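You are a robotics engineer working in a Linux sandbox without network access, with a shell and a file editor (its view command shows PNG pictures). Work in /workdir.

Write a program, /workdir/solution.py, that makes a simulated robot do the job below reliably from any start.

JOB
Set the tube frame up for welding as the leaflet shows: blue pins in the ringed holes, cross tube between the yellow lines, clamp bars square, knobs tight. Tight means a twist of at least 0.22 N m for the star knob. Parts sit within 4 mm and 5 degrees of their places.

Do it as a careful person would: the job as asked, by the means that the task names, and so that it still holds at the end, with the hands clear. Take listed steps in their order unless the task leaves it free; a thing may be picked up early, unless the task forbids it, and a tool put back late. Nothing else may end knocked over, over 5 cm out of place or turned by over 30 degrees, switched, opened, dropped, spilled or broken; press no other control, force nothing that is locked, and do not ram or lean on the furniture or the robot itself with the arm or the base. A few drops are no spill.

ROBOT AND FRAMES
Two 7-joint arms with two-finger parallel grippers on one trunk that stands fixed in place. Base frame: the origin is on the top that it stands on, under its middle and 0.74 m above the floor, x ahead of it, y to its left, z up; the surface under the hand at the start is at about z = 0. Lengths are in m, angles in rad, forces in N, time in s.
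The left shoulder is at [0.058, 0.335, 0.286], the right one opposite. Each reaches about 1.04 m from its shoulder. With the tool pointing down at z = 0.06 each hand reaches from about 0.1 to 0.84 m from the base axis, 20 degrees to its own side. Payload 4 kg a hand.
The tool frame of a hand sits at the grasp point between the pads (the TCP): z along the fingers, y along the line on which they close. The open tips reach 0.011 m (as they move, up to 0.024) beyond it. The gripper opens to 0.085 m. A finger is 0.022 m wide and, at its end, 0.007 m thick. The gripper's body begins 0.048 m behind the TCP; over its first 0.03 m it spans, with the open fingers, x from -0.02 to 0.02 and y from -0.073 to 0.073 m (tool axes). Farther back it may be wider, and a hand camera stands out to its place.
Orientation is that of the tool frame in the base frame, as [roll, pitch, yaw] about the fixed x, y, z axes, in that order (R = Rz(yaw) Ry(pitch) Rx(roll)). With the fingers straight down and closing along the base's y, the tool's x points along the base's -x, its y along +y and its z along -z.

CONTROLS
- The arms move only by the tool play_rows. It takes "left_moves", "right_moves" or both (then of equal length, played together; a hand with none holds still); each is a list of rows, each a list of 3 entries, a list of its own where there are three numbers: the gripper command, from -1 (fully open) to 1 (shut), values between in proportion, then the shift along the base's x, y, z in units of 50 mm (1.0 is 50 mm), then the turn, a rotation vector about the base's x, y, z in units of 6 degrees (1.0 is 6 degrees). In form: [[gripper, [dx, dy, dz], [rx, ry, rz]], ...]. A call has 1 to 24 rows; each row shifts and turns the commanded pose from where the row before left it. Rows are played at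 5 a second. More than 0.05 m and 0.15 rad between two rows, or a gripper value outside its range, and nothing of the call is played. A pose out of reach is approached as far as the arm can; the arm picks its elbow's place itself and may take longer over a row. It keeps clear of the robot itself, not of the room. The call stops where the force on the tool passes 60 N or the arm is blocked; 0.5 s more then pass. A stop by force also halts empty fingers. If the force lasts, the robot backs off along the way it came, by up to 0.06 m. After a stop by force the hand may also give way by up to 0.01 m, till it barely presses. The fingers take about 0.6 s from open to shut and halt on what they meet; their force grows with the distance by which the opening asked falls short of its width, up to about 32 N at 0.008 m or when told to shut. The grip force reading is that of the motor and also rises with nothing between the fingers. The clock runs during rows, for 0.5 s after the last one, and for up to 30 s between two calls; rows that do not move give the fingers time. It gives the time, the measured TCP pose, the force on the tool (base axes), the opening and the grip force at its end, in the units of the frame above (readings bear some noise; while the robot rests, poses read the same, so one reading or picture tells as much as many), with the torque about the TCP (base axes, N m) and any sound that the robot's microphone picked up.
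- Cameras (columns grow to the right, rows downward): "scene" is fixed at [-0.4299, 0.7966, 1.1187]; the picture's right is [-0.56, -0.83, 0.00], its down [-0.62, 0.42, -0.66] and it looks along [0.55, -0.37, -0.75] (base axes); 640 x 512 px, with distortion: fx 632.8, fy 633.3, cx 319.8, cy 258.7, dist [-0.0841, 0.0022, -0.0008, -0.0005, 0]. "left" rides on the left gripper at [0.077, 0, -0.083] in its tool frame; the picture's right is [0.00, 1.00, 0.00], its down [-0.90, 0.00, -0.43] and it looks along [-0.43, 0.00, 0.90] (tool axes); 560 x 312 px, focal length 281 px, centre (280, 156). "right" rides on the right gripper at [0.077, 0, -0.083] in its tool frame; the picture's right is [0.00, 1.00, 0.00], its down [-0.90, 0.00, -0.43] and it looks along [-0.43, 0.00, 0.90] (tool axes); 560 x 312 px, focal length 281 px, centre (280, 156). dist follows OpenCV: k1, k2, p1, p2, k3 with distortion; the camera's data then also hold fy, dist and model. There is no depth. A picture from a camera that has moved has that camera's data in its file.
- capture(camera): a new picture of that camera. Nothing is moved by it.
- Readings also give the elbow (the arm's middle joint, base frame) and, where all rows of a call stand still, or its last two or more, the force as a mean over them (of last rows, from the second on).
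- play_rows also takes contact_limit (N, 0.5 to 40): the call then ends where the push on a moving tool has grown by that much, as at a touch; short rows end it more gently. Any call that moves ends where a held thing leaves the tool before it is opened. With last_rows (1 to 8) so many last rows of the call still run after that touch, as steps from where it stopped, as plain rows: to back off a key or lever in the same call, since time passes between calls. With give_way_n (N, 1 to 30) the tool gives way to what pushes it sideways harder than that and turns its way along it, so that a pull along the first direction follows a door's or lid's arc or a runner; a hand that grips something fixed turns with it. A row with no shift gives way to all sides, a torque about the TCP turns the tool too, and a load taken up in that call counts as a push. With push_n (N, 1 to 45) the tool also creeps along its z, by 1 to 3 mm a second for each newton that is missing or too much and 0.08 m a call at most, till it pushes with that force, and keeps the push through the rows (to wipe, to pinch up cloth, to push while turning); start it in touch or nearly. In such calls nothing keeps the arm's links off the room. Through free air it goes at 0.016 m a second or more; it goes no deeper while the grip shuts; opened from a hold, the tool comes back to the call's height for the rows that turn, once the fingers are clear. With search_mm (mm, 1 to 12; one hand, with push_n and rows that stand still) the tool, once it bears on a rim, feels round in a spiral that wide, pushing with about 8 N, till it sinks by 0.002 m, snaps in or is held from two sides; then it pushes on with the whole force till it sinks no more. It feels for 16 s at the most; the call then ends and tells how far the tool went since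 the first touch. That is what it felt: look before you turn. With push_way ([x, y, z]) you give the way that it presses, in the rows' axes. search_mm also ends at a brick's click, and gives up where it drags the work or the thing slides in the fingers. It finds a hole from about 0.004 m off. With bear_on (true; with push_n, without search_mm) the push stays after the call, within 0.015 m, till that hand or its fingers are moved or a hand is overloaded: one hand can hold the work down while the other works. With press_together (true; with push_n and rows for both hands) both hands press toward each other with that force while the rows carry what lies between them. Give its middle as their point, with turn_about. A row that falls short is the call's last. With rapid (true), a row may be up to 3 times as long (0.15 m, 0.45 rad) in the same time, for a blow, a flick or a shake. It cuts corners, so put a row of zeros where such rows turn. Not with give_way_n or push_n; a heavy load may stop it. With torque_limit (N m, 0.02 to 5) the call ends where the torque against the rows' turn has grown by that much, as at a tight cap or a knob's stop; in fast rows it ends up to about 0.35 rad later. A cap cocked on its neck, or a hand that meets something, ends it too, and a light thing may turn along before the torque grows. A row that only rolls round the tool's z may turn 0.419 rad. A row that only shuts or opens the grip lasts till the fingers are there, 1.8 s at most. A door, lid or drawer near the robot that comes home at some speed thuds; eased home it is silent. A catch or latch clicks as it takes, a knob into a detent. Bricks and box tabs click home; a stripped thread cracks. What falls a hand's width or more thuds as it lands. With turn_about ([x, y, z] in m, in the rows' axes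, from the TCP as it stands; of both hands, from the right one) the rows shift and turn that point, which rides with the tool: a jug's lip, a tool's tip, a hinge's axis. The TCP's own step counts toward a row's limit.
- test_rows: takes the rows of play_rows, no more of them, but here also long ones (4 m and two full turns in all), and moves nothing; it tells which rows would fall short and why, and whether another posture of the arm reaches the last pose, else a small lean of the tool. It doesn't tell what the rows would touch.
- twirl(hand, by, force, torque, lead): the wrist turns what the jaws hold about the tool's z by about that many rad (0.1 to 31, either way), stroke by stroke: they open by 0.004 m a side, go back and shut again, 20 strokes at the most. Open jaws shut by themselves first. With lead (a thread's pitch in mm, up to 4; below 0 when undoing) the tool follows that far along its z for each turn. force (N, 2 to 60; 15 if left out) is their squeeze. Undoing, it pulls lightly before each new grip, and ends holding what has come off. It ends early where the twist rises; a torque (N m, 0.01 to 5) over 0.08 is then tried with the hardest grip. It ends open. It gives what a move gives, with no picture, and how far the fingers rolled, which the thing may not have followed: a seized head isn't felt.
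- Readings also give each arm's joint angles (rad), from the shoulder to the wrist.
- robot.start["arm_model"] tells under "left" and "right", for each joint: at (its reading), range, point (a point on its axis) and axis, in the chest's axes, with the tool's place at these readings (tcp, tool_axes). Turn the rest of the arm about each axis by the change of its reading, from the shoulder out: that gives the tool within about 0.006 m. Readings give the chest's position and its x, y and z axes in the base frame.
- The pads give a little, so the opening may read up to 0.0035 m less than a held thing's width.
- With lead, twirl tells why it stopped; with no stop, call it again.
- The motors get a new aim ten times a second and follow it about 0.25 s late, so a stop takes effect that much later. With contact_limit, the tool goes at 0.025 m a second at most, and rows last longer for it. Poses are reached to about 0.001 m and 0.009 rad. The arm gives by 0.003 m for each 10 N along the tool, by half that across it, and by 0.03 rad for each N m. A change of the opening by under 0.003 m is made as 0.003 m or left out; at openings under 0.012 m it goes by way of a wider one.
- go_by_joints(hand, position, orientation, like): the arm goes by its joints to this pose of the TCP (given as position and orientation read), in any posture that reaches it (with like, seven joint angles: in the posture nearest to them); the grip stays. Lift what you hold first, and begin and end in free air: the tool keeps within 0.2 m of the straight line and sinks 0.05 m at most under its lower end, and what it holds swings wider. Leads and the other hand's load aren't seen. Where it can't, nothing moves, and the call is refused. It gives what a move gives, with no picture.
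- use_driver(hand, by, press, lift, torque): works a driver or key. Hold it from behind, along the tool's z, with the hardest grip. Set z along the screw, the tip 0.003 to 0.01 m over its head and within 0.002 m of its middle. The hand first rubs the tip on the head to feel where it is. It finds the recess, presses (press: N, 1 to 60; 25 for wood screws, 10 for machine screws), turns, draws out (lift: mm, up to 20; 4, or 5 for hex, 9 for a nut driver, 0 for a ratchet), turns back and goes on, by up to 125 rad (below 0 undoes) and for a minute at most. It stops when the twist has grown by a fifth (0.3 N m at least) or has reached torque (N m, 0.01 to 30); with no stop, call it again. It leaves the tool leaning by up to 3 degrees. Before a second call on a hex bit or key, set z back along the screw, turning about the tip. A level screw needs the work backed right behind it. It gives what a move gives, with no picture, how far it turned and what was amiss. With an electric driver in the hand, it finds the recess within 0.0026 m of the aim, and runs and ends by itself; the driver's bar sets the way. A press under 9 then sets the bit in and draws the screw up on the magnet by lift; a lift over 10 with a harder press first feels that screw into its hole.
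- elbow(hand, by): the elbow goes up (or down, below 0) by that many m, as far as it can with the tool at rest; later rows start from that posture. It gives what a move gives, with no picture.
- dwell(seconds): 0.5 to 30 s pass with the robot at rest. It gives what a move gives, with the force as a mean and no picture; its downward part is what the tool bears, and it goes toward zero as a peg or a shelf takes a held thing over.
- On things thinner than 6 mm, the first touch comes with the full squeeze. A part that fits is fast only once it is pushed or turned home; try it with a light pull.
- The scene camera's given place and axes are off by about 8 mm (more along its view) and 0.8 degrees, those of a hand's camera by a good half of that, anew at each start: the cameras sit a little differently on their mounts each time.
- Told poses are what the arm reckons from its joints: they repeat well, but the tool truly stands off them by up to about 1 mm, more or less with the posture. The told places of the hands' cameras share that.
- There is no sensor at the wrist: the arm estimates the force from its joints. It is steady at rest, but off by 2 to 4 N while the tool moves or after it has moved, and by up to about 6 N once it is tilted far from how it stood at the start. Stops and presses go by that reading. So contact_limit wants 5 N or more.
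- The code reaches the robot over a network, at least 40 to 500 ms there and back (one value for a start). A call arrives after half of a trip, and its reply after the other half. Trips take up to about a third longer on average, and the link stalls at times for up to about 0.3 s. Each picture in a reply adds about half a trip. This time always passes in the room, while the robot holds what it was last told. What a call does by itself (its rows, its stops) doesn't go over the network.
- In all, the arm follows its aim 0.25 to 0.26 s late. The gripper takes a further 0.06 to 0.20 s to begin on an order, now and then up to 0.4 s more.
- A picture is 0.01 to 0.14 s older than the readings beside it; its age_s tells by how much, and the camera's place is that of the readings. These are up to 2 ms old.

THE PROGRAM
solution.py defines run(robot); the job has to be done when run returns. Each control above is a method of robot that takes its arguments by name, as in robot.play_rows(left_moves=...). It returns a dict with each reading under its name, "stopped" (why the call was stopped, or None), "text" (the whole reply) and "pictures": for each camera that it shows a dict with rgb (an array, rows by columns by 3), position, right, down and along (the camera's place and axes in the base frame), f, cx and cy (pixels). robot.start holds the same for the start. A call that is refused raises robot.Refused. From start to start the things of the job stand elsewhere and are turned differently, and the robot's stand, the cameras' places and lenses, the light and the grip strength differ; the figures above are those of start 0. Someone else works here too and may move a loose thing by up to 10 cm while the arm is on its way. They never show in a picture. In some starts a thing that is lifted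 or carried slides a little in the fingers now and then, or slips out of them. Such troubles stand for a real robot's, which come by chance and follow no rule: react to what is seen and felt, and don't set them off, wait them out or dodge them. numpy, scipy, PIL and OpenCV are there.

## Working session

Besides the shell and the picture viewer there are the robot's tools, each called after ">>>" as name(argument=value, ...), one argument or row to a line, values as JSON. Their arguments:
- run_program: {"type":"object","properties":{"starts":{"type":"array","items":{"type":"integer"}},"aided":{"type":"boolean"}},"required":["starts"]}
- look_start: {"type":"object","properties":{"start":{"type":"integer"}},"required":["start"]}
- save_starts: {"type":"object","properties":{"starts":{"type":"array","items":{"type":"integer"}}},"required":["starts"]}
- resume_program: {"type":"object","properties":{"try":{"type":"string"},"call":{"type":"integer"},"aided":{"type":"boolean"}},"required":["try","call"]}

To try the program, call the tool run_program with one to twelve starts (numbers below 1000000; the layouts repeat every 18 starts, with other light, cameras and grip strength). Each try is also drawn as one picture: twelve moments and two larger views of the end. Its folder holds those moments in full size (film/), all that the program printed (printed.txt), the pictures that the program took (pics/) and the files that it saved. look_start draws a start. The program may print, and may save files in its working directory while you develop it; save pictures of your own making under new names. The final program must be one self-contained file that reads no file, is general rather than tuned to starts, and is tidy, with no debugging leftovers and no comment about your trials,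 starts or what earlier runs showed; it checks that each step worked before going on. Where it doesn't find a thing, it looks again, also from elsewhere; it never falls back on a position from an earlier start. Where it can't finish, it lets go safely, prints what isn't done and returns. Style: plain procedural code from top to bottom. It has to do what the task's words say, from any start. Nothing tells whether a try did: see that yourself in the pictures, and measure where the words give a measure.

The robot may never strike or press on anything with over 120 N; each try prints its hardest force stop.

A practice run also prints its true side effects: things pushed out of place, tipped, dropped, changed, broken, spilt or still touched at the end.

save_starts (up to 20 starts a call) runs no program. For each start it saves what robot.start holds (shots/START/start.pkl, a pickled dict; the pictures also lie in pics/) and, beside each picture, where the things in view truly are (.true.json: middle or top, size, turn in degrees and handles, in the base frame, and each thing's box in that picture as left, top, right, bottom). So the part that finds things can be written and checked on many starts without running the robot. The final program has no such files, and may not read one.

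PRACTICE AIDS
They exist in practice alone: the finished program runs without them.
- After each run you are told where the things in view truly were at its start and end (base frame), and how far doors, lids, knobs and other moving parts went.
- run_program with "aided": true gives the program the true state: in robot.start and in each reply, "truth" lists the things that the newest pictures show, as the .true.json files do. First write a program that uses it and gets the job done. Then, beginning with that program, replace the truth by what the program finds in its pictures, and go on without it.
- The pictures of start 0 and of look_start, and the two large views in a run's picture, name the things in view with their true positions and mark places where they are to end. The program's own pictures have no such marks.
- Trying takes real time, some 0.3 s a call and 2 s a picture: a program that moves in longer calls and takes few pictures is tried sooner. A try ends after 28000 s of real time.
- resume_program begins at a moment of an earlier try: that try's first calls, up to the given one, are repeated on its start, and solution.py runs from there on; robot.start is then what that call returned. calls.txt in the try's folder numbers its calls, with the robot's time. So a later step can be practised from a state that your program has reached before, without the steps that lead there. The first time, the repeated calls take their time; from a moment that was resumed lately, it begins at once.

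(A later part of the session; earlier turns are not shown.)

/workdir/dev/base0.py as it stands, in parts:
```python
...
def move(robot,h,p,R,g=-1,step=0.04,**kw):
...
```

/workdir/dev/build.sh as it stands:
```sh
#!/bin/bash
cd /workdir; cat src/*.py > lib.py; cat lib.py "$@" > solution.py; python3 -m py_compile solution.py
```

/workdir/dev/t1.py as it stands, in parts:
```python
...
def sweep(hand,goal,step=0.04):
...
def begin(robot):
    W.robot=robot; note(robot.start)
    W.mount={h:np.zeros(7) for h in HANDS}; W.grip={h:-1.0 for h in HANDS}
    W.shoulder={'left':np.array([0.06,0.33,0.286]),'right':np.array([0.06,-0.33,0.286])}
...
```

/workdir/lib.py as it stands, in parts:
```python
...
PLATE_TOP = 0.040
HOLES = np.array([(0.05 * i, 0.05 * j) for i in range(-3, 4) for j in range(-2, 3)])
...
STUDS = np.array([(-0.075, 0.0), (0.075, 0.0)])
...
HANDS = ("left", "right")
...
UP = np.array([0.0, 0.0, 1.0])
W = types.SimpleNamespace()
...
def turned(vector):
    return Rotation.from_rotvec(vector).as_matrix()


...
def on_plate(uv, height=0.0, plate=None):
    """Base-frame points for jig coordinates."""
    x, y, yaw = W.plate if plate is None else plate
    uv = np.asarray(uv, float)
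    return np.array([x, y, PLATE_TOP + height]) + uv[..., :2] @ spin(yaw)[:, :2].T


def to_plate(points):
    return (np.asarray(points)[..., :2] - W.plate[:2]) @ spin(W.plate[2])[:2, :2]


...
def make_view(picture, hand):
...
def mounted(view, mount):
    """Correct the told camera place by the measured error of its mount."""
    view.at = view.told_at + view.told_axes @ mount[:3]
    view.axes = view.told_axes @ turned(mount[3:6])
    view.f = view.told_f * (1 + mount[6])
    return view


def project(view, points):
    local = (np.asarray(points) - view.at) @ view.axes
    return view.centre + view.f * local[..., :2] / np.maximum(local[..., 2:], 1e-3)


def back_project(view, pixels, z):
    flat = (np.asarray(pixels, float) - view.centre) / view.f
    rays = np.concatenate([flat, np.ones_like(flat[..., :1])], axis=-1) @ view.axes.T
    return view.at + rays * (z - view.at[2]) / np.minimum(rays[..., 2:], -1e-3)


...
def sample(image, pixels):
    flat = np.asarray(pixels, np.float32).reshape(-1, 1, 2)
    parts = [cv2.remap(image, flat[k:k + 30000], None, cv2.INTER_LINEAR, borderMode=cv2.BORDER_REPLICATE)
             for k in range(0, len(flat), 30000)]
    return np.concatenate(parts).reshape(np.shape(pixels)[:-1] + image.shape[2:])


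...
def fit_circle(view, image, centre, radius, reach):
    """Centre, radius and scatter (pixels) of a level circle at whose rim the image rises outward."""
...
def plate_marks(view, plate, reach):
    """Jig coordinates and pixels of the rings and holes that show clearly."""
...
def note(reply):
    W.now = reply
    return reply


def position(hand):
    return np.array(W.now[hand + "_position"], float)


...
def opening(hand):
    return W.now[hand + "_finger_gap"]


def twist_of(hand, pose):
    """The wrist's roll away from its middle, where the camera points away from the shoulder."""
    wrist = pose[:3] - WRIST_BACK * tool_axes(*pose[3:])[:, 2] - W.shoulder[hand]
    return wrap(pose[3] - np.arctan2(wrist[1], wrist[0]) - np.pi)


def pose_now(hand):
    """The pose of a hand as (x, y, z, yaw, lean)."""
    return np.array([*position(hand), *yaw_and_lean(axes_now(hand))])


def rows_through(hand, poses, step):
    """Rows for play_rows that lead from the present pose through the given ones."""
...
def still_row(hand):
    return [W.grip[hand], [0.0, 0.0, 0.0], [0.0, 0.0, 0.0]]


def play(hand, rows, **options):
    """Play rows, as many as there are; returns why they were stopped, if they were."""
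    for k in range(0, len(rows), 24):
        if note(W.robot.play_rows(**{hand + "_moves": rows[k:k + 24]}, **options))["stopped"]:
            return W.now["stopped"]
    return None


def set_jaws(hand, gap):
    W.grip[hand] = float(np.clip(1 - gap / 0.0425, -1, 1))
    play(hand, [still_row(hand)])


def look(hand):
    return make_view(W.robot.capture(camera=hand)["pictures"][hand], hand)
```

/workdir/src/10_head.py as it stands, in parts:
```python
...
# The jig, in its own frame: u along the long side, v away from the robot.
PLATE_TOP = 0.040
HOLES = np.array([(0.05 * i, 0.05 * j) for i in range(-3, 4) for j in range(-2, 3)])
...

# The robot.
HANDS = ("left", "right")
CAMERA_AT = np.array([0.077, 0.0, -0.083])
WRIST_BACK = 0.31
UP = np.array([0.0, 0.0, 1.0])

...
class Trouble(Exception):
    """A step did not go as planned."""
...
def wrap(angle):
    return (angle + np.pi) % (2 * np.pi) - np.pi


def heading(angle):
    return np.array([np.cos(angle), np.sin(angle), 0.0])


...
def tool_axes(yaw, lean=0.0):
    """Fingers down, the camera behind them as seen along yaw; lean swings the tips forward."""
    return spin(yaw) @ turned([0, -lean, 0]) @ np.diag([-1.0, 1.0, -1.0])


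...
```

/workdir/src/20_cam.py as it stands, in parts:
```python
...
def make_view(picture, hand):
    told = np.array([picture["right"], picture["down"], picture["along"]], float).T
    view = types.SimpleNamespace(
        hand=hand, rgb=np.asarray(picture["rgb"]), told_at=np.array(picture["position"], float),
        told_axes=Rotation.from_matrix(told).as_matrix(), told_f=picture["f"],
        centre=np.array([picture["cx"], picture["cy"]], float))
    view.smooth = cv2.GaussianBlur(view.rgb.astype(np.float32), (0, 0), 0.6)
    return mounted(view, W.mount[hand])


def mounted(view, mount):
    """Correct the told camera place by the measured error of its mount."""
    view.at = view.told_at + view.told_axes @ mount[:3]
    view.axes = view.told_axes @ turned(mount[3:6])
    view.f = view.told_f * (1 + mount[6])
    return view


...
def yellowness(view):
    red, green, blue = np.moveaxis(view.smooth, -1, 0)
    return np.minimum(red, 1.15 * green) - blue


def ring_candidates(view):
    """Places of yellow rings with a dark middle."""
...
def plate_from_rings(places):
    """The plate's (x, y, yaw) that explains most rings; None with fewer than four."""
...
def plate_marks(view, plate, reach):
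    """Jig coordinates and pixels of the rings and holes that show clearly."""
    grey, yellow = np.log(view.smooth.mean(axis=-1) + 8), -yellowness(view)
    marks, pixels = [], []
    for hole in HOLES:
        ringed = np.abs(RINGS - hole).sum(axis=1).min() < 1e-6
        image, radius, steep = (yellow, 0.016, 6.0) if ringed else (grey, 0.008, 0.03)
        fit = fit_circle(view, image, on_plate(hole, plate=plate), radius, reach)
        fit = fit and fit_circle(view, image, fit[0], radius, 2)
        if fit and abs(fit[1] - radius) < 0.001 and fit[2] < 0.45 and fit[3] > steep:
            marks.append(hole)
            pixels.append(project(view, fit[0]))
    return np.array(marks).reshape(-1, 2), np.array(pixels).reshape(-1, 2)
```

```bash
cd /workdir
cat > dev/ba.py <<'E'
import sys; sys.path.insert(0,'/workdir')
from lib import *
import pickle
np.set_printoptions(precision=2,suppress=True,linewidth=150)
for s in (9,3):
    plate,views=pickle.load(open(f'runs/005_start{s}/views.pkl','rb'))
    for v in views: v.smooth=cv2.GaussianBlur(v.rgb.astype(np.float32),(0,0),0.6)
    for h in HANDS:
        vs=[v for v in views if v.hand==h]
        x=np.array([*plate,0,*np.zeros(8)])
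        def res(x,sel=None):
            out=[]
            for k,(v,(m,px)) in enumerate(zip(vs,obs)):
                if sel is not None and k not in sel: continue
                mounted(v,x[4:]); q=(project(v,on_plate(m,x[3],x[:3]))-v.centre)/v.f
                q=q*(1+x[11]*(q**2).sum(1,keepdims=True))
                out.append((q*v.f+v.centre-px).ravel())
            return np.concatenate(out)
        for reach in (12,6,3):
            obs=[plate_marks(mounted(v,x[4:]),x[:3],reach) for v in vs]
            x=least_squares(res,x,loss='soft_l1',f_scale=0.5,x_scale=0.01).x
        print(s,h,'plate',x[:4]*1000,'mount',x[4:]*1000,'rms',res(x).std())
        print([len(o[0]) for o in obs])
        for k,(v,(m,px)) in enumerate(zip(vs,obs)):
            mounted(v,x[4:]); at,ax=v.at.copy(),v.axes.copy()
            def r2(d):
                v.at=at+d[:3]; v.axes=turned(d[3:])@ax
                q=(project(v,on_plate(m,x[3],x[:3]))-v.centre)/v.f
                q=q*(1+x[11]*(q**2).sum(1,keepdims=True))
                return (q*v.f+v.centre-px).ravel()
            f=least_squares(r2,np.zeros(6),loss='soft_l1',f_scale=0.2,x_scale=0.01)
            v.at,v.axes=at,ax
            e=(back_project(v,px,PLATE_TOP+x[3])-on_plate(m,x[3],x[:3])).mean(0)
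            if s==9 or k>9: print('  ',k,f.x*1000,'rms',f.fun.std().round(3),'plane shift',e[:2]*1000)
E
python3 dev/ba.py
```

```text
9 left plate [  355.82   107.86 -1655.03    -3.74] mount [ 4.25  6.61  1.5  -5.01  8.83 -2.55 -0.63 -0.82] rms 0.19183623920166007
[4, 3, 5, 4, 13, 8, 9, 11, 16, 11, 10, 10, 5, 7, 10, 11, 8, 6]
   0 [ 0.45  0.77  0.39 -1.26  1.87 -0.46] rms 0.015 plane shift [ 0.14 -0.23]
   1 [10.76 -1.19 -1.28  3.71 24.64 13.15] rms 0.0 plane shift [0.37 0.26]
   2 [-0.76  0.45  0.46 -1.77 -2.05  0.73] rms 0.053 plane shift [0.11 0.33]
   3 [ 0.05  0.65  0.32 -1.99 -0.44  0.33] rms 0.053 plane shift [-0.3   0.26]
   4 [ 0.2   0.11  0.2  -0.12  0.71  0.17] rms 0.081 plane shift [-0.06  0.02]
   5 [-0.19  0.09  0.29 -0.05 -0.52 -0.16] rms 0.079 plane shift [0.16 0.02]
   6 [ 0.36  0.39  0.02 -0.98  1.47 -0.26] rms 0.059 plane shift [-0.07 -0.17]
   7 [-0.36  0.3   0.15 -1.87 -1.5  -0.14] rms 0.11 plane shift [0.05 0.11]
   8 [ 0.05  0.11  0.27 -0.75  0.61 -0.01] rms 0.121 plane shift [ 0.04 -0.03]
   9 [-0.06  0.18 -0.06 -0.63 -1.22 -0.48] rms 0.097 plane shift [-0.15 -0.02]
   10 [ 0.75  0.09  0.02 -0.56  3.17 -0.13] rms 0.081 plane shift [-0.04  0.08]
   11 [-0.13  0.22 -0.27 -0.99 -1.43 -0.41] rms 0.159 plane shift [-0.02  0.02]
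   12 [0.18 0.28 0.16 0.09 1.31 0.31] rms 0.088 plane shift [ 0.05 -0.28]
   13 [-0.06  0.39 -0.08 -1.39  0.06 -0.1 ] rms 0.079 plane shift [ 0.1  -0.09]
   14 [ 0.03  0.03 -0.08 -0.89  0.22 -0.47] rms 0.079 plane shift [0.06 0.2 ]
   15 [-0.24  0.03  0.05 -0.37 -0.03 -0.58] rms 0.089 plane shift [0.16 0.05]
   16 [-0.72 -0.64 -0.61  3.17 -4.12  0.82] rms 0.08 plane shift [ 0.03 -0.06]
   17 [-0.08  0.99 -0.28 -4.9  -0.91 -0.6 ] rms 0.048 plane shift [-0.03  0.02]
9 right plate [  356.55   107.89 -1655.37    -3.4 ] mount [ 1.1  -7.3  -4.19 -9.15  5.23  5.97  1.72  0.5 ] rms 0.18487713823746066
[28, 26, 31, 21, 20, 27, 26, 21, 26, 27, 20, 24, 14, 20, 17, 20, 14, 9]
   0 [ 0.59  0.4   0.23 -0.92  2.53  0.07] rms 0.064 plane shift [ 0.28 -0.09]
   1 [ 0.75  0.63  0.21 -1.39  1.84 -0.04] rms 0.068 plane shift [-0.14 -0.03]
   2 [ 0.79 -0.2  -0.01 -0.49  2.76  0.01] rms 0.06 plane shift [0.24 0.39]
   3 [ 0.73 -0.    0.18  0.21  2.44  0.14] rms 0.071 plane shift [ 0.13 -0.16]
   4 [ 0.19  0.18 -0.04 -0.33  1.29 -0.21] rms 0.086 plane shift [ 0.07 -0.06]
   5 [ 0.36  0.   -0.14 -0.05  1.37 -0.41] rms 0.079 plane shift [-0.09  0.02]
   6 [ 0.66  0.17 -0.14 -0.73  2.98 -0.34] rms 0.07 plane shift [ 0.03 -0.01]
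   7 [ 0.4   0.36 -0.2  -1.49  1.88 -0.21] rms 0.061 plane shift [ 0.01 -0.05]
   8 [ 0.2   0.41 -0.   -1.87  1.31 -0.65] rms 0.093 plane shift [0.12 0.08]
   9 [ 0.25  0.27  0.12 -1.51  1.23  0.03] rms 0.071 plane shift [0.03 0.1 ]
   10 [ 0.32  0.28  0.09 -1.47  0.91  0.16] rms 0.068 plane shift [-0.14  0.08]
   11 [ 0.32  0.38  0.01 -1.33  0.85  0.25] rms 0.076 plane shift [ 0.03 -0.04]
   12 [ 0.18  0.55  0.03 -2.54  1.16  0.03] rms 0.059 plane shift [ 0.05 -0.05]
   13 [ 0.38  0.37  0.31 -1.52  0.94 -0.19] rms 0.057 plane shift [-0.34 -0.01]
   14 [-0.27  0.27 -0.13 -0.98 -0.31 -0.41] rms 0.058 plane shift [0.3  0.12]
   15 [ 0.27  0.36  0.11 -1.02  1.05 -0.33] rms 0.058 plane shift [-0.06 -0.04]
   16 [ 0.38  0.35 -0.18 -0.89  1.64 -0.24] rms 0.086 plane shift [0.01 0.2 ]
   17 [-0.01  0.32 -0.   -1.63  0.66 -0.08] rms 0.06 plane shift [0.15 0.03]
3 left plate [  335.93   183.05 -1441.46    -3.96] mount [ 2.85 -1.81  6.11 -0.5  -0.83  4.94  1.34  0.92] rms 0.20588439980716292
[6, 7, 9, 4, 15, 15, 14, 21, 18, 22, 16, 15, 10, 9, 14, 13, 8, 9]
   10 [ 0.78 -0.14  0.19  0.03  3.68 -0.32] rms 0.105 plane shift [-0.01  0.14]
   11 [ 0.15  0.28  0.03  0.14  0.81 -0.55] rms 0.193 plane shift [ 0.03 -0.22]
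   12 [ 0.65 -0.08  0.51 -0.    2.72 -0.24] rms 0.096 plane shift [-0.24  0.17]
   13 [ 0.2   0.13 -0.05 -0.33 -0.11 -0.53] rms 0.073 plane shift [-0.19 -0.02]
   14 [ 0.36 -0.48 -0.28  2.02  0.35  0.25] rms 0.095 plane shift [-0.14  0.12]
   15 [-0.   -0.04 -0.3   0.05  0.15 -0.5 ] rms 0.08 plane shift [0.16 0.21]
   16 [ 0.36 -0.61 -0.53  3.15  1.47  1.07] rms 0.095 plane shift [0.08 0.04]
   17 [-0.14  0.11 -0.04 -1.28  0.02  0.62] rms 0.067 plane shift [0.11 0.1 ]
3 right plate [  335.4    183.23 -1440.85    -3.3 ] mount [ 0.82  4.55  1.    6.29  1.4   1.08 -1.08 -0.3 ] rms 0.27770825653697834
[3, 4, 4, 2, 13, 13, 12, 6, 10, 20, 8, 14, 6, 9, 9, 8, 12, 8]
   10 [ 0.68  0.89  0.64 -1.68  3.9  -0.3 ] rms 0.069 plane shift [ 0.08 -0.54]
   11 [ 0.36  0.   -0.17  0.75  1.15  0.46] rms 0.123 plane shift [ 0.03 -0.16]
   12 [-0.93 -0.05 -0.09  1.06 -4.05 -0.23] rms 0.063 plane shift [ 0.14 -0.12]
   13 [ 0.07  0.12  0.08 -0.38  0.94 -0.42] rms 0.076 plane shift [ 0.12 -0.  ]
   14 [ 0.19 -0.29 -0.49  1.58 -1.31 -0.85] rms 0.058 plane shift [-0.42  0.14]
   15 [ 0.26 -0.07 -0.07 -0.06  1.5  -0.94] rms 0.081 plane shift [-0.02  0.2 ]
   16 [ 0.8  -0.35  0.06  0.29  4.26  0.54] rms 0.085 plane shift [0.08 0.26]
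   17 [-0.26  0.01 -0.33 -0.81 -1.01 -0.3 ] rms 0.047 plane shift [0.13 0.2 ]
```

```bash
cd /workdir; sed -i 's/PLATE_TOP = 0.040/PLATE_TOP = 0.036/' src/10_head.py; dev/build.sh; python3 -c "
import pickle,cv2,numpy as np
o=[]
for s in (9,3):
    p,v=pickle.load(open(f'runs/005_start{s}/views.pkl','rb'))
    o.append(np.hstack([v[k].rgb[:,:,::-1] for k in (7,18,23)]))
cv2.imwrite('view/a.png',np.vstack(o))
"
```

```text
(no output)
```

View /workdir/view/a.png

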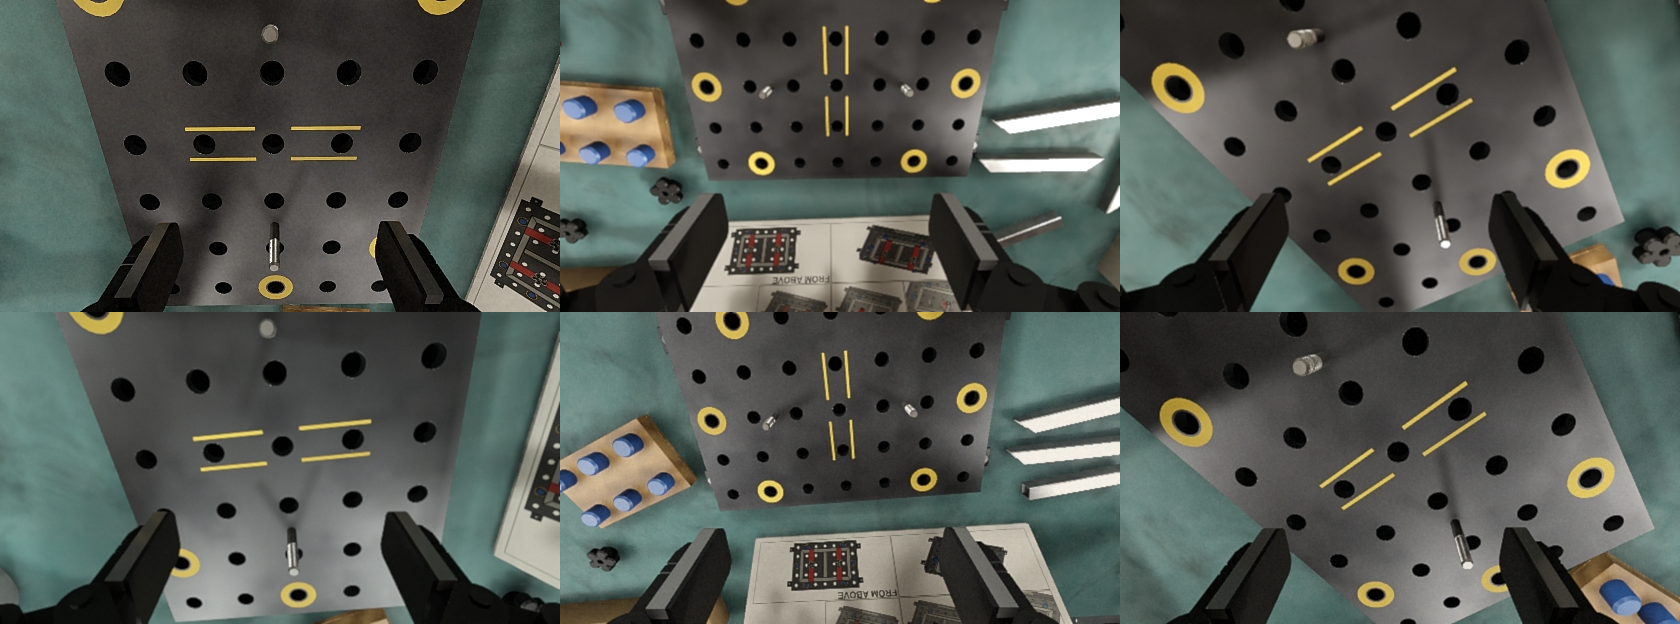

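```bash
cd /workdir; cat > dev/meas.py <<'E'
import sys; sys.path.insert(0,'/workdir')
from lib import *
import pickle
np.set_printoptions(precision=4,suppress=True,linewidth=150)
W.mount={'right':np.array([1.1,-7.3,-4.19,-9.15,5.23,5.97,0])/1000,'left':np.array([4.25,6.61,1.5,-5.01,8.83,-2.55,0])/1000}
W.plate=np.array([356.55,107.89,-1655.37])/1000
def V(n): return make_view(pickle.load(open(f'runs/003_start9/{n}.pkl','rb'))['pictures']['right'],'right')
def tri(obs):
    r=least_squares(lambda X:np.concatenate([project(V(n),X)-(np.array([559,311])-p) for n,p in obs]),[0.6,0.1,0.1]); return to_plate(r.x),r.x[2],r.fun.std()
print('top right',tri([('L3',(1553-1120,81)),('L0',(462,26))]))
print('bottom right',tri([('L9',(1549-1120,884-624)),('L0',(455,274))]))
print('bottom left',tri([('L7',(138,894-624)),('L0',(113,278))]))
print('top left',tri([('L1',(125,78)),('L0',(100,28))]))
plate,views=pickle.load(open(f'runs/005_start9/views.pkl','rb'))
out=[]
for v in views: v.smooth=cv2.GaussianBlur(v.rgb.astype(np.float32),(0,0),0.6); mounted(v,W.mount[v.hand])
for k in (5,10,11,13,14,15):
  for st in STUDS:
    v=views[k]; c=on_plate(st); d=c-v.at; side=np.cross(d,UP); side/=np.linalg.norm(side)
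    a,z=np.meshgrid(np.arange(-60,61)*0.0002,np.arange(350,-30,-1)*0.0002)
    im=sample(v.rgb,project(v,c+a[...,None]*side+z[...,None]*UP))[:,:,::-1].copy()
    for zz in range(0,70,10): im[350-zz*5,:12]=(0,0,255)
    im[:12,[40,60,80]]=(0,0,255)
    out.append(im)
cv2.imwrite('view/a.png',np.hstack(out))
for k in (0,5,18,23):
    v=views[k]
    for name,g in (('lin',v.smooth.mean(-1)),('sqrt',np.sqrt(v.smooth.mean(-1)))):
        f=[fit_circle(v,g,on_plate(h),0.008,3) for h in HOLES]; f=np.array([x[1:] for x in f if x])
        print(k,name,len(f),np.quantile(f,[.1,.5,.8],axis=0).T.ravel())
E
python3 dev/meas.py
```

```text
top right (array([0.2233, 0.3768]), np.float64(0.2630028157737004), np.float64(0.2509737112656175))
bottom right (array([0.2222, 0.2194]), np.float64(0.009205967756939274), np.float64(0.4456638020985873))
bottom left (array([-0.2   ,  0.2153]), np.float64(0.0004786193758151204), np.float64(0.3010019246394409))
top left (array([-0.2036,  0.3678]), np.float64(0.26490507156336396), np.float64(0.17677394502821253))
0 lin 30 [ 0.0077  0.0078  0.008   0.1157  0.1539  0.2432 16.9052 23.9379 38.5265]
0 sqrt 30 [0.0074 0.0076 0.0076 0.1133 0.159  0.214  1.7992 2.4217 3.2068]
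5 lin 30 [ 0.0079  0.0079  0.0081  0.1464  0.1909  0.2611 10.3272 30.0953 43.8918]
5 sqrt 30 [0.0077 0.0077 0.0079 0.1433 0.1779 0.3057 1.1461 2.6447 3.0863]
18 lin 28 [ 0.0071  0.0072  0.0074  0.0771  0.1299  0.1602 15.4867 21.7625 26.9726]
18 sqrt 28 [0.0065 0.0067 0.0068 0.1152 0.1576 0.1838 1.451  2.0515 2.3316]
23 lin 26 [ 0.0073  0.0075  0.0077  0.0979  0.1726  0.2419  9.4245 22.2806 36.5958]
23 sqrt 26 [0.0068 0.0072 0.0075 0.155  0.2168 0.3471 0.9218 2.1004 2.4344]
```

View /workdir/view/a.png

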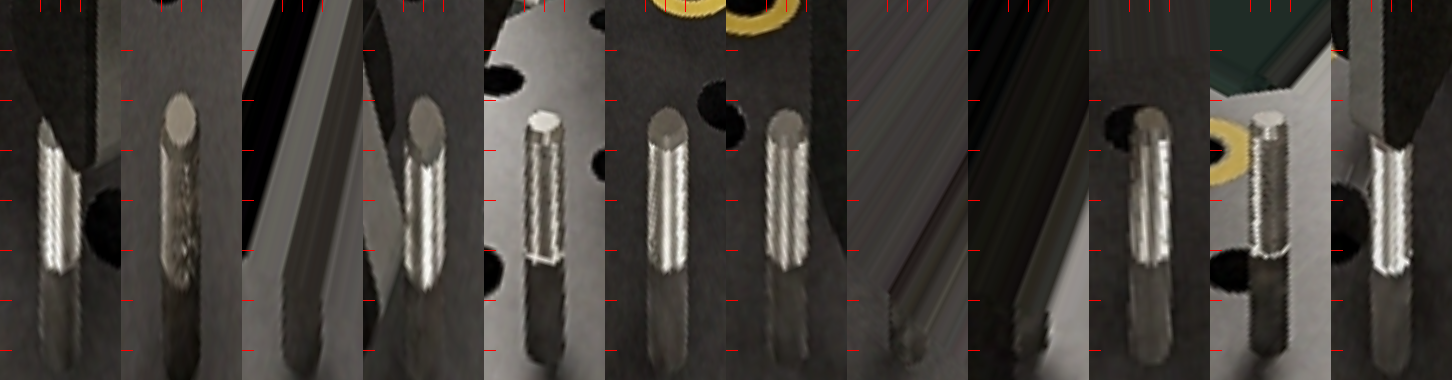

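```bash
cd /workdir
python3 - <<'E'
import re
s=open('/workdir/src/20_cam.py').read()
s=s.replace('''np.log(view.smooth.mean(axis=-1) + 8), -yellowness(view)''','''view.smooth.mean(axis=-1), -yellowness(view)''')
s=s.replace('''(yellow, 0.016, 6.0) if ringed else (grey, 0.008, 0.03)''','''(yellow, 0.016, 6.0) if ringed else (grey, 0.0077, 2.0)''')
s=s.replace("abs(fit[1] - radius) < 0.001 and fit[2] < 0.45","abs(fit[1] - radius) < 0.0013 and fit[2] < 0.4")
s=s.replace('''    view.f = view.told_f * (1 + mount[6])
''','').replace("told_f=picture","f=picture").replace("mount[3:6]","mount[3:]")
open('/workdir/src/20_cam.py','w').write(s)
s=open('/workdir/src/10_head.py').read()
s=s.replace('''
# The robot.
''','''STUD_HEIGHT = 0.046

# The parts: half length, half width and height. A mitred tube's long side is on its left.
SIZES = {"pin": (0.0125, 0.0125, 0.022), "long tube": (0.1365, 0.01, 0.02),
         "short tube": (0.0865, 0.01, 0.02), "cross tube": (0.066, 0.01, 0.02),
         "clamp bar": (0.086, 0.014, 0.01), "knob": (0.0225, 0.0225, 0.024)}
PIN_BLOCK_TOP = 0.022

# The robot.
''').replace("WRIST_BACK = 0.31\n","UPPER_ARM, FOREARM, WRIST_BACK = 0.4208, 0.3143, 0.3095\n")
open('/workdir/src/10_head.py','w').write(s)
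E
cat > src/40_plan.py <<'E'

# ---------------------------------------------------------------- planning

def block(at, yaw, half, top, rounding=0.0, slope=0.0):
    """An upright obstacle; its top may rise by slope along its second axis."""
    return np.array([at[0], at[1], yaw, half[0], half[1], top, rounding, slope])


def part_block(part):
    length, width, height = SIZES[part.kind]
    if length == width:
        return block(part.at, 0, (0, 0), part.at[2] + height, width)
    return block(part.at, part.yaw, (length, width), part.at[2] + height)


def obstacles(but=None):
    blocks = [block((0, 0), 0, (0, 0), 0.13, 0.055), block((-0.03, 0), 0, (0.06, 0.012), 1.5, 0.02)]
    blocks += [block(W.shoulder[hand], 0, (0, 0), 0.36, 0.052) for hand in HANDS]
    if W.plate is not None:
        blocks.append(block(W.plate, W.plate[2], (0.175, 0.125), PLATE_TOP))
        blocks += [block(stud, 0, (0, 0), PLATE_TOP + STUD_HEIGHT, 0.004) for stud in on_plate(STUDS)]
    blocks += W.scenery + [part_block(part) for part in W.parts if part is not but]
    return np.array(blocks)


def clearance(balls, blocks):
    """The least distance of balls (..., n, 4) from the blocks."""
    x, y, yaw, length, width, top, rounding, slope = blocks.T
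    dx, dy = balls[..., 0, None] - x, balls[..., 1, None] - y
    along, across = dx * np.cos(yaw) + dy * np.sin(yaw), dy * np.cos(yaw) - dx * np.sin(yaw)
    beside = np.hypot(np.maximum(np.abs(along) - length, 0), np.maximum(np.abs(across) - width, 0)) - rounding
    above = (balls[..., 2, None] - top - slope * np.minimum(across, 0.6 * width)) / np.hypot(1, slope)
    apart = np.where((beside > 0) & (above > 0), np.hypot(beside, above), np.maximum(beside, above))
    return (apart - balls[..., 3, None]).min(axis=(-1, -2))


def tip_length(gap):
    """How far the finger tips reach beyond the TCP."""
    return np.interp(gap, [0.0, 0.02, 0.04, 0.06, 0.085], [0.024, 0.0238, 0.022, 0.0185, 0.011])


def hand_balls(gap):
    """The gripper and its camera as balls (x, y, z, radius) in the tool frame."""
    tip, balls = tip_length(gap), []
    for side in (-1, 1):
        for back, radius in ((0.004, 0.004), (0.011, 0.0045), (0.019, 0.006), (0.029, 0.009)):
            balls += [(x * (0.0115 - radius), side * (gap / 2 + radius), tip - back, radius) for x in (-1, 0, 1)]
        balls += [(0, side * (gap / 2 + 0.016), tip - 0.045, 0.016), (0, side * 0.052, -0.063, 0.022),
                  (0, side * 0.02, -0.065, 0.022), (0.06, side * 0.025, -0.16, 0.03)]
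    balls += [(0, 0, z, 0.048) for z in (-0.11, -0.16, -0.21, -0.26, -0.31)]
    balls += [(0.082, 0, -0.088, 0.028), (0.055, 0, -0.11, 0.02)]
    return np.array(balls)


def axes_of(poses):
    return Rotation.from_euler("yz", np.column_stack([-poses[:, 4], poses[:, 3]])).as_matrix() * [-1, 1, -1]


def balls_at(poses, balls):
    centres = poses[:, None, :3] + np.einsum("nij,bj->nbi", axes_of(poses), balls[:, :3])
    return np.concatenate([centres, np.broadcast_to(balls[:, 3:], centres.shape[:2] + (1,))], axis=-1)


def ease(hand, poses):
    """How far (about in rad) the arm, elbow up, is from the end of its reach; below 0 is beyond it."""
    axes = axes_of(poses)
    wrist = poses[:, :3] - WRIST_BACK * axes[:, :, 2] - W.shoulder[hand]
    span, level = np.linalg.norm(wrist, axis=1), np.hypot(wrist[:, 0], wrist[:, 1])
    lift = np.arctan2(wrist[:, 2], level) + np.arccos(
        np.clip((UPPER_ARM ** 2 + span ** 2 - FOREARM ** 2) / (2 * UPPER_ARM * span), -1, 1))
    elbow = UPPER_ARM * np.column_stack([wrist[:, :2] * (np.cos(lift) / level)[:, None], np.sin(lift)])
    forearm = (wrist - elbow) / np.linalg.norm(wrist - elbow, axis=1, keepdims=True)
    bend = np.arccos(np.clip(np.sum(forearm * axes[:, :, 2], axis=1), -1, 1))
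    hinge = np.cross(axes[:, :, 2], forearm)
    roll = np.arctan2(np.sum(hinge * axes[:, :, 0], axis=1), np.sum(hinge * axes[:, :, 1], axis=1))
    return np.min([(span - 0.26) * 8, (0.72 - span) * 8, (level - 0.15) * 8, 1.97 - bend, bend - 0.25,
                   2.92 - np.abs(roll), 2.8 - np.abs(np.arctan2(wrist[:, 1], wrist[:, 0]))], axis=0)


def raised(pose, by):
    return pose + np.array([0, 0, by, 0, 0])


def line(start, end, step=0.02):
    change = end - start
    change[3] = wrap(change[3])
    count = int(np.ceil(max(np.linalg.norm(change[:3]) / step, np.hypot(*change[3:]) / 0.12, 1e-3)))
    return start + np.outer(np.arange(1, count + 1) / count, change)


def swing(hand, start, end, bow):
    """Poses round the shoulder from start to end, the wrist rolling the way that its range allows."""
    ends = []
    for pose in (start, end):
        wrist = pose[:3] - WRIST_BACK * tool_axes(*pose[3:])[:, 2] - W.shoulder[hand]
        bearing = np.arctan2(wrist[1], wrist[0])
        ends.append([np.hypot(*wrist[:2]), bearing, pose[2], wrap(pose[3] - bearing - np.pi), pose[4]])
    share = np.linspace(0, 1, 201)
    radius, bearing, z, twist, lean = (ends[0] + np.outer(share, np.subtract(ends[1], ends[0]))).T
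    radius = radius + bow * np.sin(np.pi * share)
    poses = np.column_stack([radius * np.cos(bearing), radius * np.sin(bearing), z, twist + bearing + np.pi, lean])
    poses[:, :2] += W.shoulder[hand][:2] + WRIST_BACK * axes_of(poses)[:, :2, 2]
    steps = np.diff(poses, axis=0)
    way = np.cumsum(np.maximum(np.linalg.norm(steps[:, :3], axis=1) / 0.035, np.hypot(*steps[:, 3:].T) / 0.115))
    count = int(np.ceil(way[-1] + 1e-6))
    return poses[1 + np.minimum(np.searchsorted(way, np.arange(1, count + 1) * way[-1] / count), 199)]


def balls_of(hand):
    balls = hand_balls(opening(hand))
    return balls if W.load[hand] is None else np.vstack([balls, W.load[hand]])


def route(hand, goal):
    """A clear way to the goal: up, across and down; None if there is none."""
    start, blocks, balls = pose_now(hand), obstacles(), balls_of(hand)
    ends = np.array([start, goal])
    room = clearance(balls_at(ends, balls), blocks)
    least_ease = min(0.0, ease(hand, ends).min() - 0.02)
    top = max(start[2], goal[2])
    for margin in (0.025, 0.012):
        for height in [top] + [z for z in (0.12, 0.15, 0.19, 0.24, 0.29, 0.34) if z > top + 0.005]:
            for bow in (0.0, -0.06, 0.06, -0.13, 0.13):
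                first, last = raised(start, height - start[2]), raised(goal, height - goal[2])
                legs = [line(start, first, 0.035), swing(hand, first, last, bow), line(last, goal, 0.035)]
                wanted = np.minimum(margin, [room[0] - 0.002, room.min() - 0.002 if height == top else margin,
                                             room[1] - 0.002])
                if all(ease(hand, leg).min() >= least_ease and clearance(balls_at(leg, balls), blocks).min() >= need
                       for leg, need in zip(legs, wanted)):
                    poses = np.vstack([start] + legs)
                    return poses[1:][np.abs(wrap(np.diff(poses, axis=0))).max(axis=1) > 2e-4]
    return None


def travel(hand, goal):
    way = route(hand, goal)
    if way is None:
        raise Trouble("no clear way for the %s hand" % hand)
    stop = play(hand, rows_through(hand, way, 0.045) + [still_row(hand)])
    if stop:
        raise Trouble("the %s hand was stopped: %s" % (hand, stop))
    if np.linalg.norm(position(hand) - goal[:3]) > 0.008:
        raise Trouble("the %s hand fell short" % hand)


def shift(hand, goal, step=0.02, **options):
    """A straight move."""
    return play(hand, rows_through(hand, [goal], step) + [still_row(hand)], **options)


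def settle(hand, goal, within=0.0004):
    """Go straight to the goal and take out what the arm misses it by."""
    for attempt in range(6):
        miss = goal - pose_now(hand)
        if np.linalg.norm(miss[:2]) < within and abs(miss[2]) < 0.001 and abs(wrap(miss[3])) < 0.008:
            return
        miss[3] = wrap(miss[3])
        gain = 1.0 if attempt == 0 else 0.6
        shift(hand, pose_now(hand) + gain * miss)


def facing(hand, point, twist):
    """The yaw at which a hand over the point has this roll of its wrist."""
    away = point[:2] - W.shoulder[hand][:2]
    return wrap(np.arctan2(away[1], away[0]) + np.pi + twist)


def park(hand):
    point = W.shoulder[hand] + 0.36 * heading(1.1 if hand == "left" else -0.9)
    travel(hand, np.array([*point[:2], 0.34, facing(hand, point, np.clip(twist_of(hand, pose_now(hand)), -2.5, 2.5)), 0]))

E
cat > src/50_cal.py <<'E'

# ---------------------------------------------------------------- finding the plate

def find_plate():
    places = np.zeros((0, 2))
    for x, y, lean in ((0.33, 0.11, -0.25), (0.40, 0.0, -0.25), (0.28, 0.2, -0.25), (0.3, -0.05, 0.0), (0.42, 0.15, 0.0)):
        travel("right", np.array([x, y, 0.35, 0.0, lean]))
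        places = np.vstack([places, ring_candidates(look("right"))])
        W.plate = plate_from_rings(places)
        if W.plate is not None:
            return
    raise Trouble("the jig plate was not found")


def calibrate(hand):
    """Measure the plate's place and the error of this hand's camera mount from views of the holes."""
    side = np.sign(twist_of(hand, pose_now(hand)))
    views = []
    for u, v, z, twist in ((0, -0.02, 0.28, 2.6), (-0.09, -0.04, 0.15, 2.5), (0.09, -0.04, 0.15, 2.5),
                           (0, 0, 0.15, 1.4), (0, 0, 0.15, 0.0), (0, 0, 0.15, -1.4), (0, 0, 0.15, -2.7)):
        point = on_plate((u, v))
        travel(hand, np.array([*point[:2], z, facing(hand, point, side * twist), 0.0]))
        views.append(look(hand))

    def misses(x):
        return np.concatenate([(project(mounted(view, x[3:]), on_plate(marks, plate=x[:3])) - pixels).ravel()
                               for view, (marks, pixels) in zip(views, seen)] + [x[3:] / 0.02])

    first = plate_from_rings(ring_candidates(views[0]))
    x = np.concatenate([W.plate if first is None else first, W.mount[hand]])
    for count, reach in ((1, 6), (3, 8), (4, 14), (7, 14), (7, 3)):
        seen = [plate_marks(mounted(view, x[3:]), x[:3], reach) for view in views[:count]]
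        x = least_squares(misses, x, loss="soft_l1", f_scale=0.4, x_scale=0.01).x
    if sum(len(marks) >= 6 for marks, _ in seen) < 6 or np.median(np.abs(misses(x))) > 0.4:
        raise Trouble("the %s camera could not be calibrated" % hand)
    W.plate, W.mount[hand] = x[:3], x[3:]
    W.plate_for[hand] = x[:3]
    print("cal", hand, (x * 1000).round(2), [len(m) for m, _ in seen], misses(x).std())
    return [mounted(view, x[3:]) for view in views]


def begin(robot):
    W.robot, W.plate, W.plate_for, W.parts, W.scenery = robot, None, {}, [], []
    W.mount = {hand: np.zeros(6) for hand in HANDS}
    W.grip = {hand: -1.0 for hand in HANDS}
    W.load = {hand: None for hand in HANDS}
    note(robot.start)
    W.shoulder = {"left": np.array([0.06, 0.33, 0.286]), "right": np.array([0.06, -0.33, 0.286])}

E
cat > dev/t2.py <<'E'
import pickle
np.set_printoptions(precision=4,suppress=True,linewidth=150)
def st(h,tag=''):
    print(tag,'t',W.now['t'],pose_now(h),'F',W.now[h+'_force'],'T',W.now[h+'_ft_torque'],'gap',opening(h),W.now[h+'_finger_force'],W.now['stopped'])
def extra():
    print('   >>',[l for l in W.now['text'].split('\n') if not l.startswith(('left_','right_','chest','t:','left j','right j'))])
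def run(robot):
    begin(robot)
    truth=robot.start['truth']
    park('left'); find_plate(); calibrate('right')
    h='right'
    print(W.now['right_joint angles'])
    pt=on_plate((0.025,-0.075))
    for gap in (0.06,0.04,0.025,0.0):
        set_jaws(h,gap)
        g=np.array([*pt[:2],0.075,W.plate[2]+np.pi/2,0])
        if gap==0.06: travel(h,raised(g,0.06)); 
        shift(h,g); shift(h,raised(g,-0.04),0.002,contact_limit=6); st(h,'touch %.3f'%gap); extra()
    shift(h,raised(g,0.06))
    pins=[t for t in truth if t['name']=='stop pin']
    for k,(ring,err) in enumerate((((0.15,0),0.0),((0.1,0.1),0.001),((0.1,-0.1),0.002),((-0.1,-0.1),0.003))):
        set_jaws(h,0.045)
        p=pins[k]['centre']; g=np.array([p[0],p[1],0.05,facing(h,np.array(p),2.4),0])
        travel(h,raised(g,0.08)); look(h); settle(h,g); st(h,'at pin'); look(h)
        set_jaws(h,0.0); st(h,'shut'); look(h)
        for dz in (0.004,0.012,0.05):
            shift(h,raised(g,dz),0.005); st(h,'lift')
        look(h)
        pt=on_plate(ring); g2=np.array([pt[0]+err,pt[1],0.064,facing(h,pt,2.4),0])
        travel(h,raised(g2,0.06)); look(h); settle(h,raised(g2,0.021)); look(h); st(h,'over')
        shift(h,raised(g2,-0.004),0.002,contact_limit=10); st(h,'down'); extra()
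        if position(h)[2]>0.067:
            play(h,[still_row(h)]*3,push_n=15,search_mm=5); st(h,'search'); extra()
        set_jaws(h,0.04); st(h,'open'); shift(h,raised(g2,0.06)); look(h)
E
dev/build.sh dev/t2.py
```

```text
(no output)
```

>>> run_program(
  starts=[1],
  aided=true,
)

```text
start 1: the program ran to its end; ended at 230 s after 140 calls; force stops 0; side effects: none; picture: runs/006_start1/film.png
truly, at the start (base frame, m): stop pin middle [0.394, -0.104, 0.025], turned -109.0 degrees; stop pin middle [0.375, -0.158, 0.025], turned -109.0 degrees; stop pin middle [0.355, -0.213, 0.025], turned -109.0 degrees; stop pin middle [0.45, -0.124, 0.025], turned -109.0 degrees; stop pin middle [0.431, -0.178, 0.025], turned -109.0 degrees; stop pin middle [0.412, -0.233, 0.025], turned -109.0 degrees; long mitred tube middle [0.499, 0.549, 0.01], turned -12.0 degrees; short mitred tube middle [0.387, 0.427, 0.01], turned -88.0 degrees; clamp bar middle [0.218, -0.225, 0.005], turned -76.0 degrees; long mitred tube middle [0.545, 0.653, 0.01], turned -11.0 degrees; short mitred tube middle [0.52, 0.41, 0.01], turned -83.0 degrees; clamp bar middle [0.301, -0.38, 0.005], turned -92.0 degrees; cross tube middle [0.596, 0.4, 0.01], turned -110.0 degrees; star knob middle [0.54, -0.164, 0.012], turned -94.0 degrees; star knob middle [0.554, -0.246, 0.012], turned -93.0 degrees; beech pin block middle [0.403, -0.168, 0.011], turned -109.0 degrees
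truly, at the end (base frame, m): stop pin middle [0.457, 0.021, 0.039], turned -97.0 degrees; stop pin middle [0.304, 0.259, 0.039], turned -70.0 degrees; stop pin middle [0.431, -0.179, 0.025], turned -109.0 degrees; long mitred tube middle [0.499, 0.549, 0.01], turned -12.0 degrees; short mitred tube middle [0.387, 0.427, 0.01], turned -88.0 degrees; long mitred tube middle [0.545, 0.653, 0.01], turned -11.0 degrees; short mitred tube middle [0.52, 0.41, 0.01], turned -83.0 degrees; cross tube middle [0.596, 0.4, 0.01], turned -110.0 degrees; star knob middle [0.54, -0.164, 0.012], turned -94.0 degrees; star knob middle [0.554, -0.246, 0.012], turned -93.0 degrees; leaflet middle [0.683, 0.105, 0.133], turned -98.0 degrees
5 -0.2134  0.1009 -0.3626 -0.009 ] F [0.2, 2.7, -3.3] T [-0.43, 0.17, -0.09] gap 0.0249 30.8 None
over t 175.5 [ 0.2619  0.0641  0.0849  0.3626 -0.    ] F [-1.0, 3.3, -1.3] T [-0.62, -0.22, 0.24] gap 0.0249 30.8 None
down t 179.9 [ 0.2612  0.0639  0.0643  0.3546 -0.002 ] F [-1.8, 1.9, 1.3] T [-0.51, -0.1, -0.05] gap 0.0249 30.7 stopped in row 14 (right hand): the force on the tool changed by as much as was asked; the commanded pose now lies on the row's line, as far along as the tool got
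   >> ["stopped in row 14 (right hand): the force on the tool changed by as much as was asked; the commanded pose now lies on the row's line, as far along as the tool got"]
open t 181.2 [ 0.2613  0.0639  0.0643  0.3546 -0.002 ] F [-0.9, 2.4, 0.8] T [-0.51, -0.2, -0.04] gap 0.0401 0.0 None
at pin t 196.8 [ 0.4506 -0.1237  0.0504 -0.2516 -0.003 ] F [0.7, 3.8, -1.5] T [-0.65, 0.09, 0.03] gap 0.0448 0.0 None
shut t 198.9 [ 0.4506 -0.1236  0.0504 -0.2516 -0.003 ] F [0.8, 3.8, -1.3] T [-0.66, 0.11, 0.05] gap 0.0249 30.9 None
lift t 200.8 [ 0.4499 -0.1236  0.053  -0.2596 -0.005 ] F [0.3, 5.1, -3.6] T [-0.75, 0.05, 0.0] gap 0.0249 30.2 None
lift t 202.3 [ 0.4502 -0.1245  0.0625 -0.2516  0.004 ] F [-0.2, 2.5, -3.4] T [-0.37, -0.02, 0.18] gap 0.0249 30.8 None
lift t 205.0 [ 0.45   -0.1239  0.1006 -0.2606 -0.002 ] F [-1.8, 2.5, -4.6] T [-0.43, -0.13, -0.13] gap 0.0249 31.2 None
over t 218.4 [0.3042 0.2591 0.0851 0.4396 0.002 ] F [2.0, 4.1, -1.9] T [-0.55, 0.37, 0.01] gap 0.0249 30.3 None
down t 221.4 [ 0.3038  0.26    0.0788  0.4416 -0.003 ] F [-0.5, 2.5, -0.8] T [-0.33, -0.06, 0.14] gap 0.0249 30.9 stopped in row 7 (right hand): the force on the tool changed by as much as was asked; the commanded pose now lies on the row's line, as far along as the tool got
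   >> ["stopped in row 7 (right hand): the force on the tool changed by as much as was asked; the commanded pose now lies on the row's line, as far along as the tool got"]
search t 225.7 [ 0.3032  0.2589  0.0643  0.4436 -0.002 ] F [-3.2, 3.2, 1.0] T [-0.46, -0.27, 0.15] gap 0.0249 31.2 stopped in row 3 (right hand): it sank and bears again, or is held from two sides; the commanded pose is now the measured one
   >> ['the right tool went since the first touch: [-0.0004, -0.001, -0.0146]', 'stopped in row 3 (right hand): it sank and bears again, or is held from two sides; the commanded pose is now the measured one']
open t 227.2 [ 0.3032  0.2592  0.0643  0.4436 -0.002 ] F [-2.0, 4.1, 0.2] T [-0.47, -0.32, 0.18] gap 0.0401 0.0 None
```

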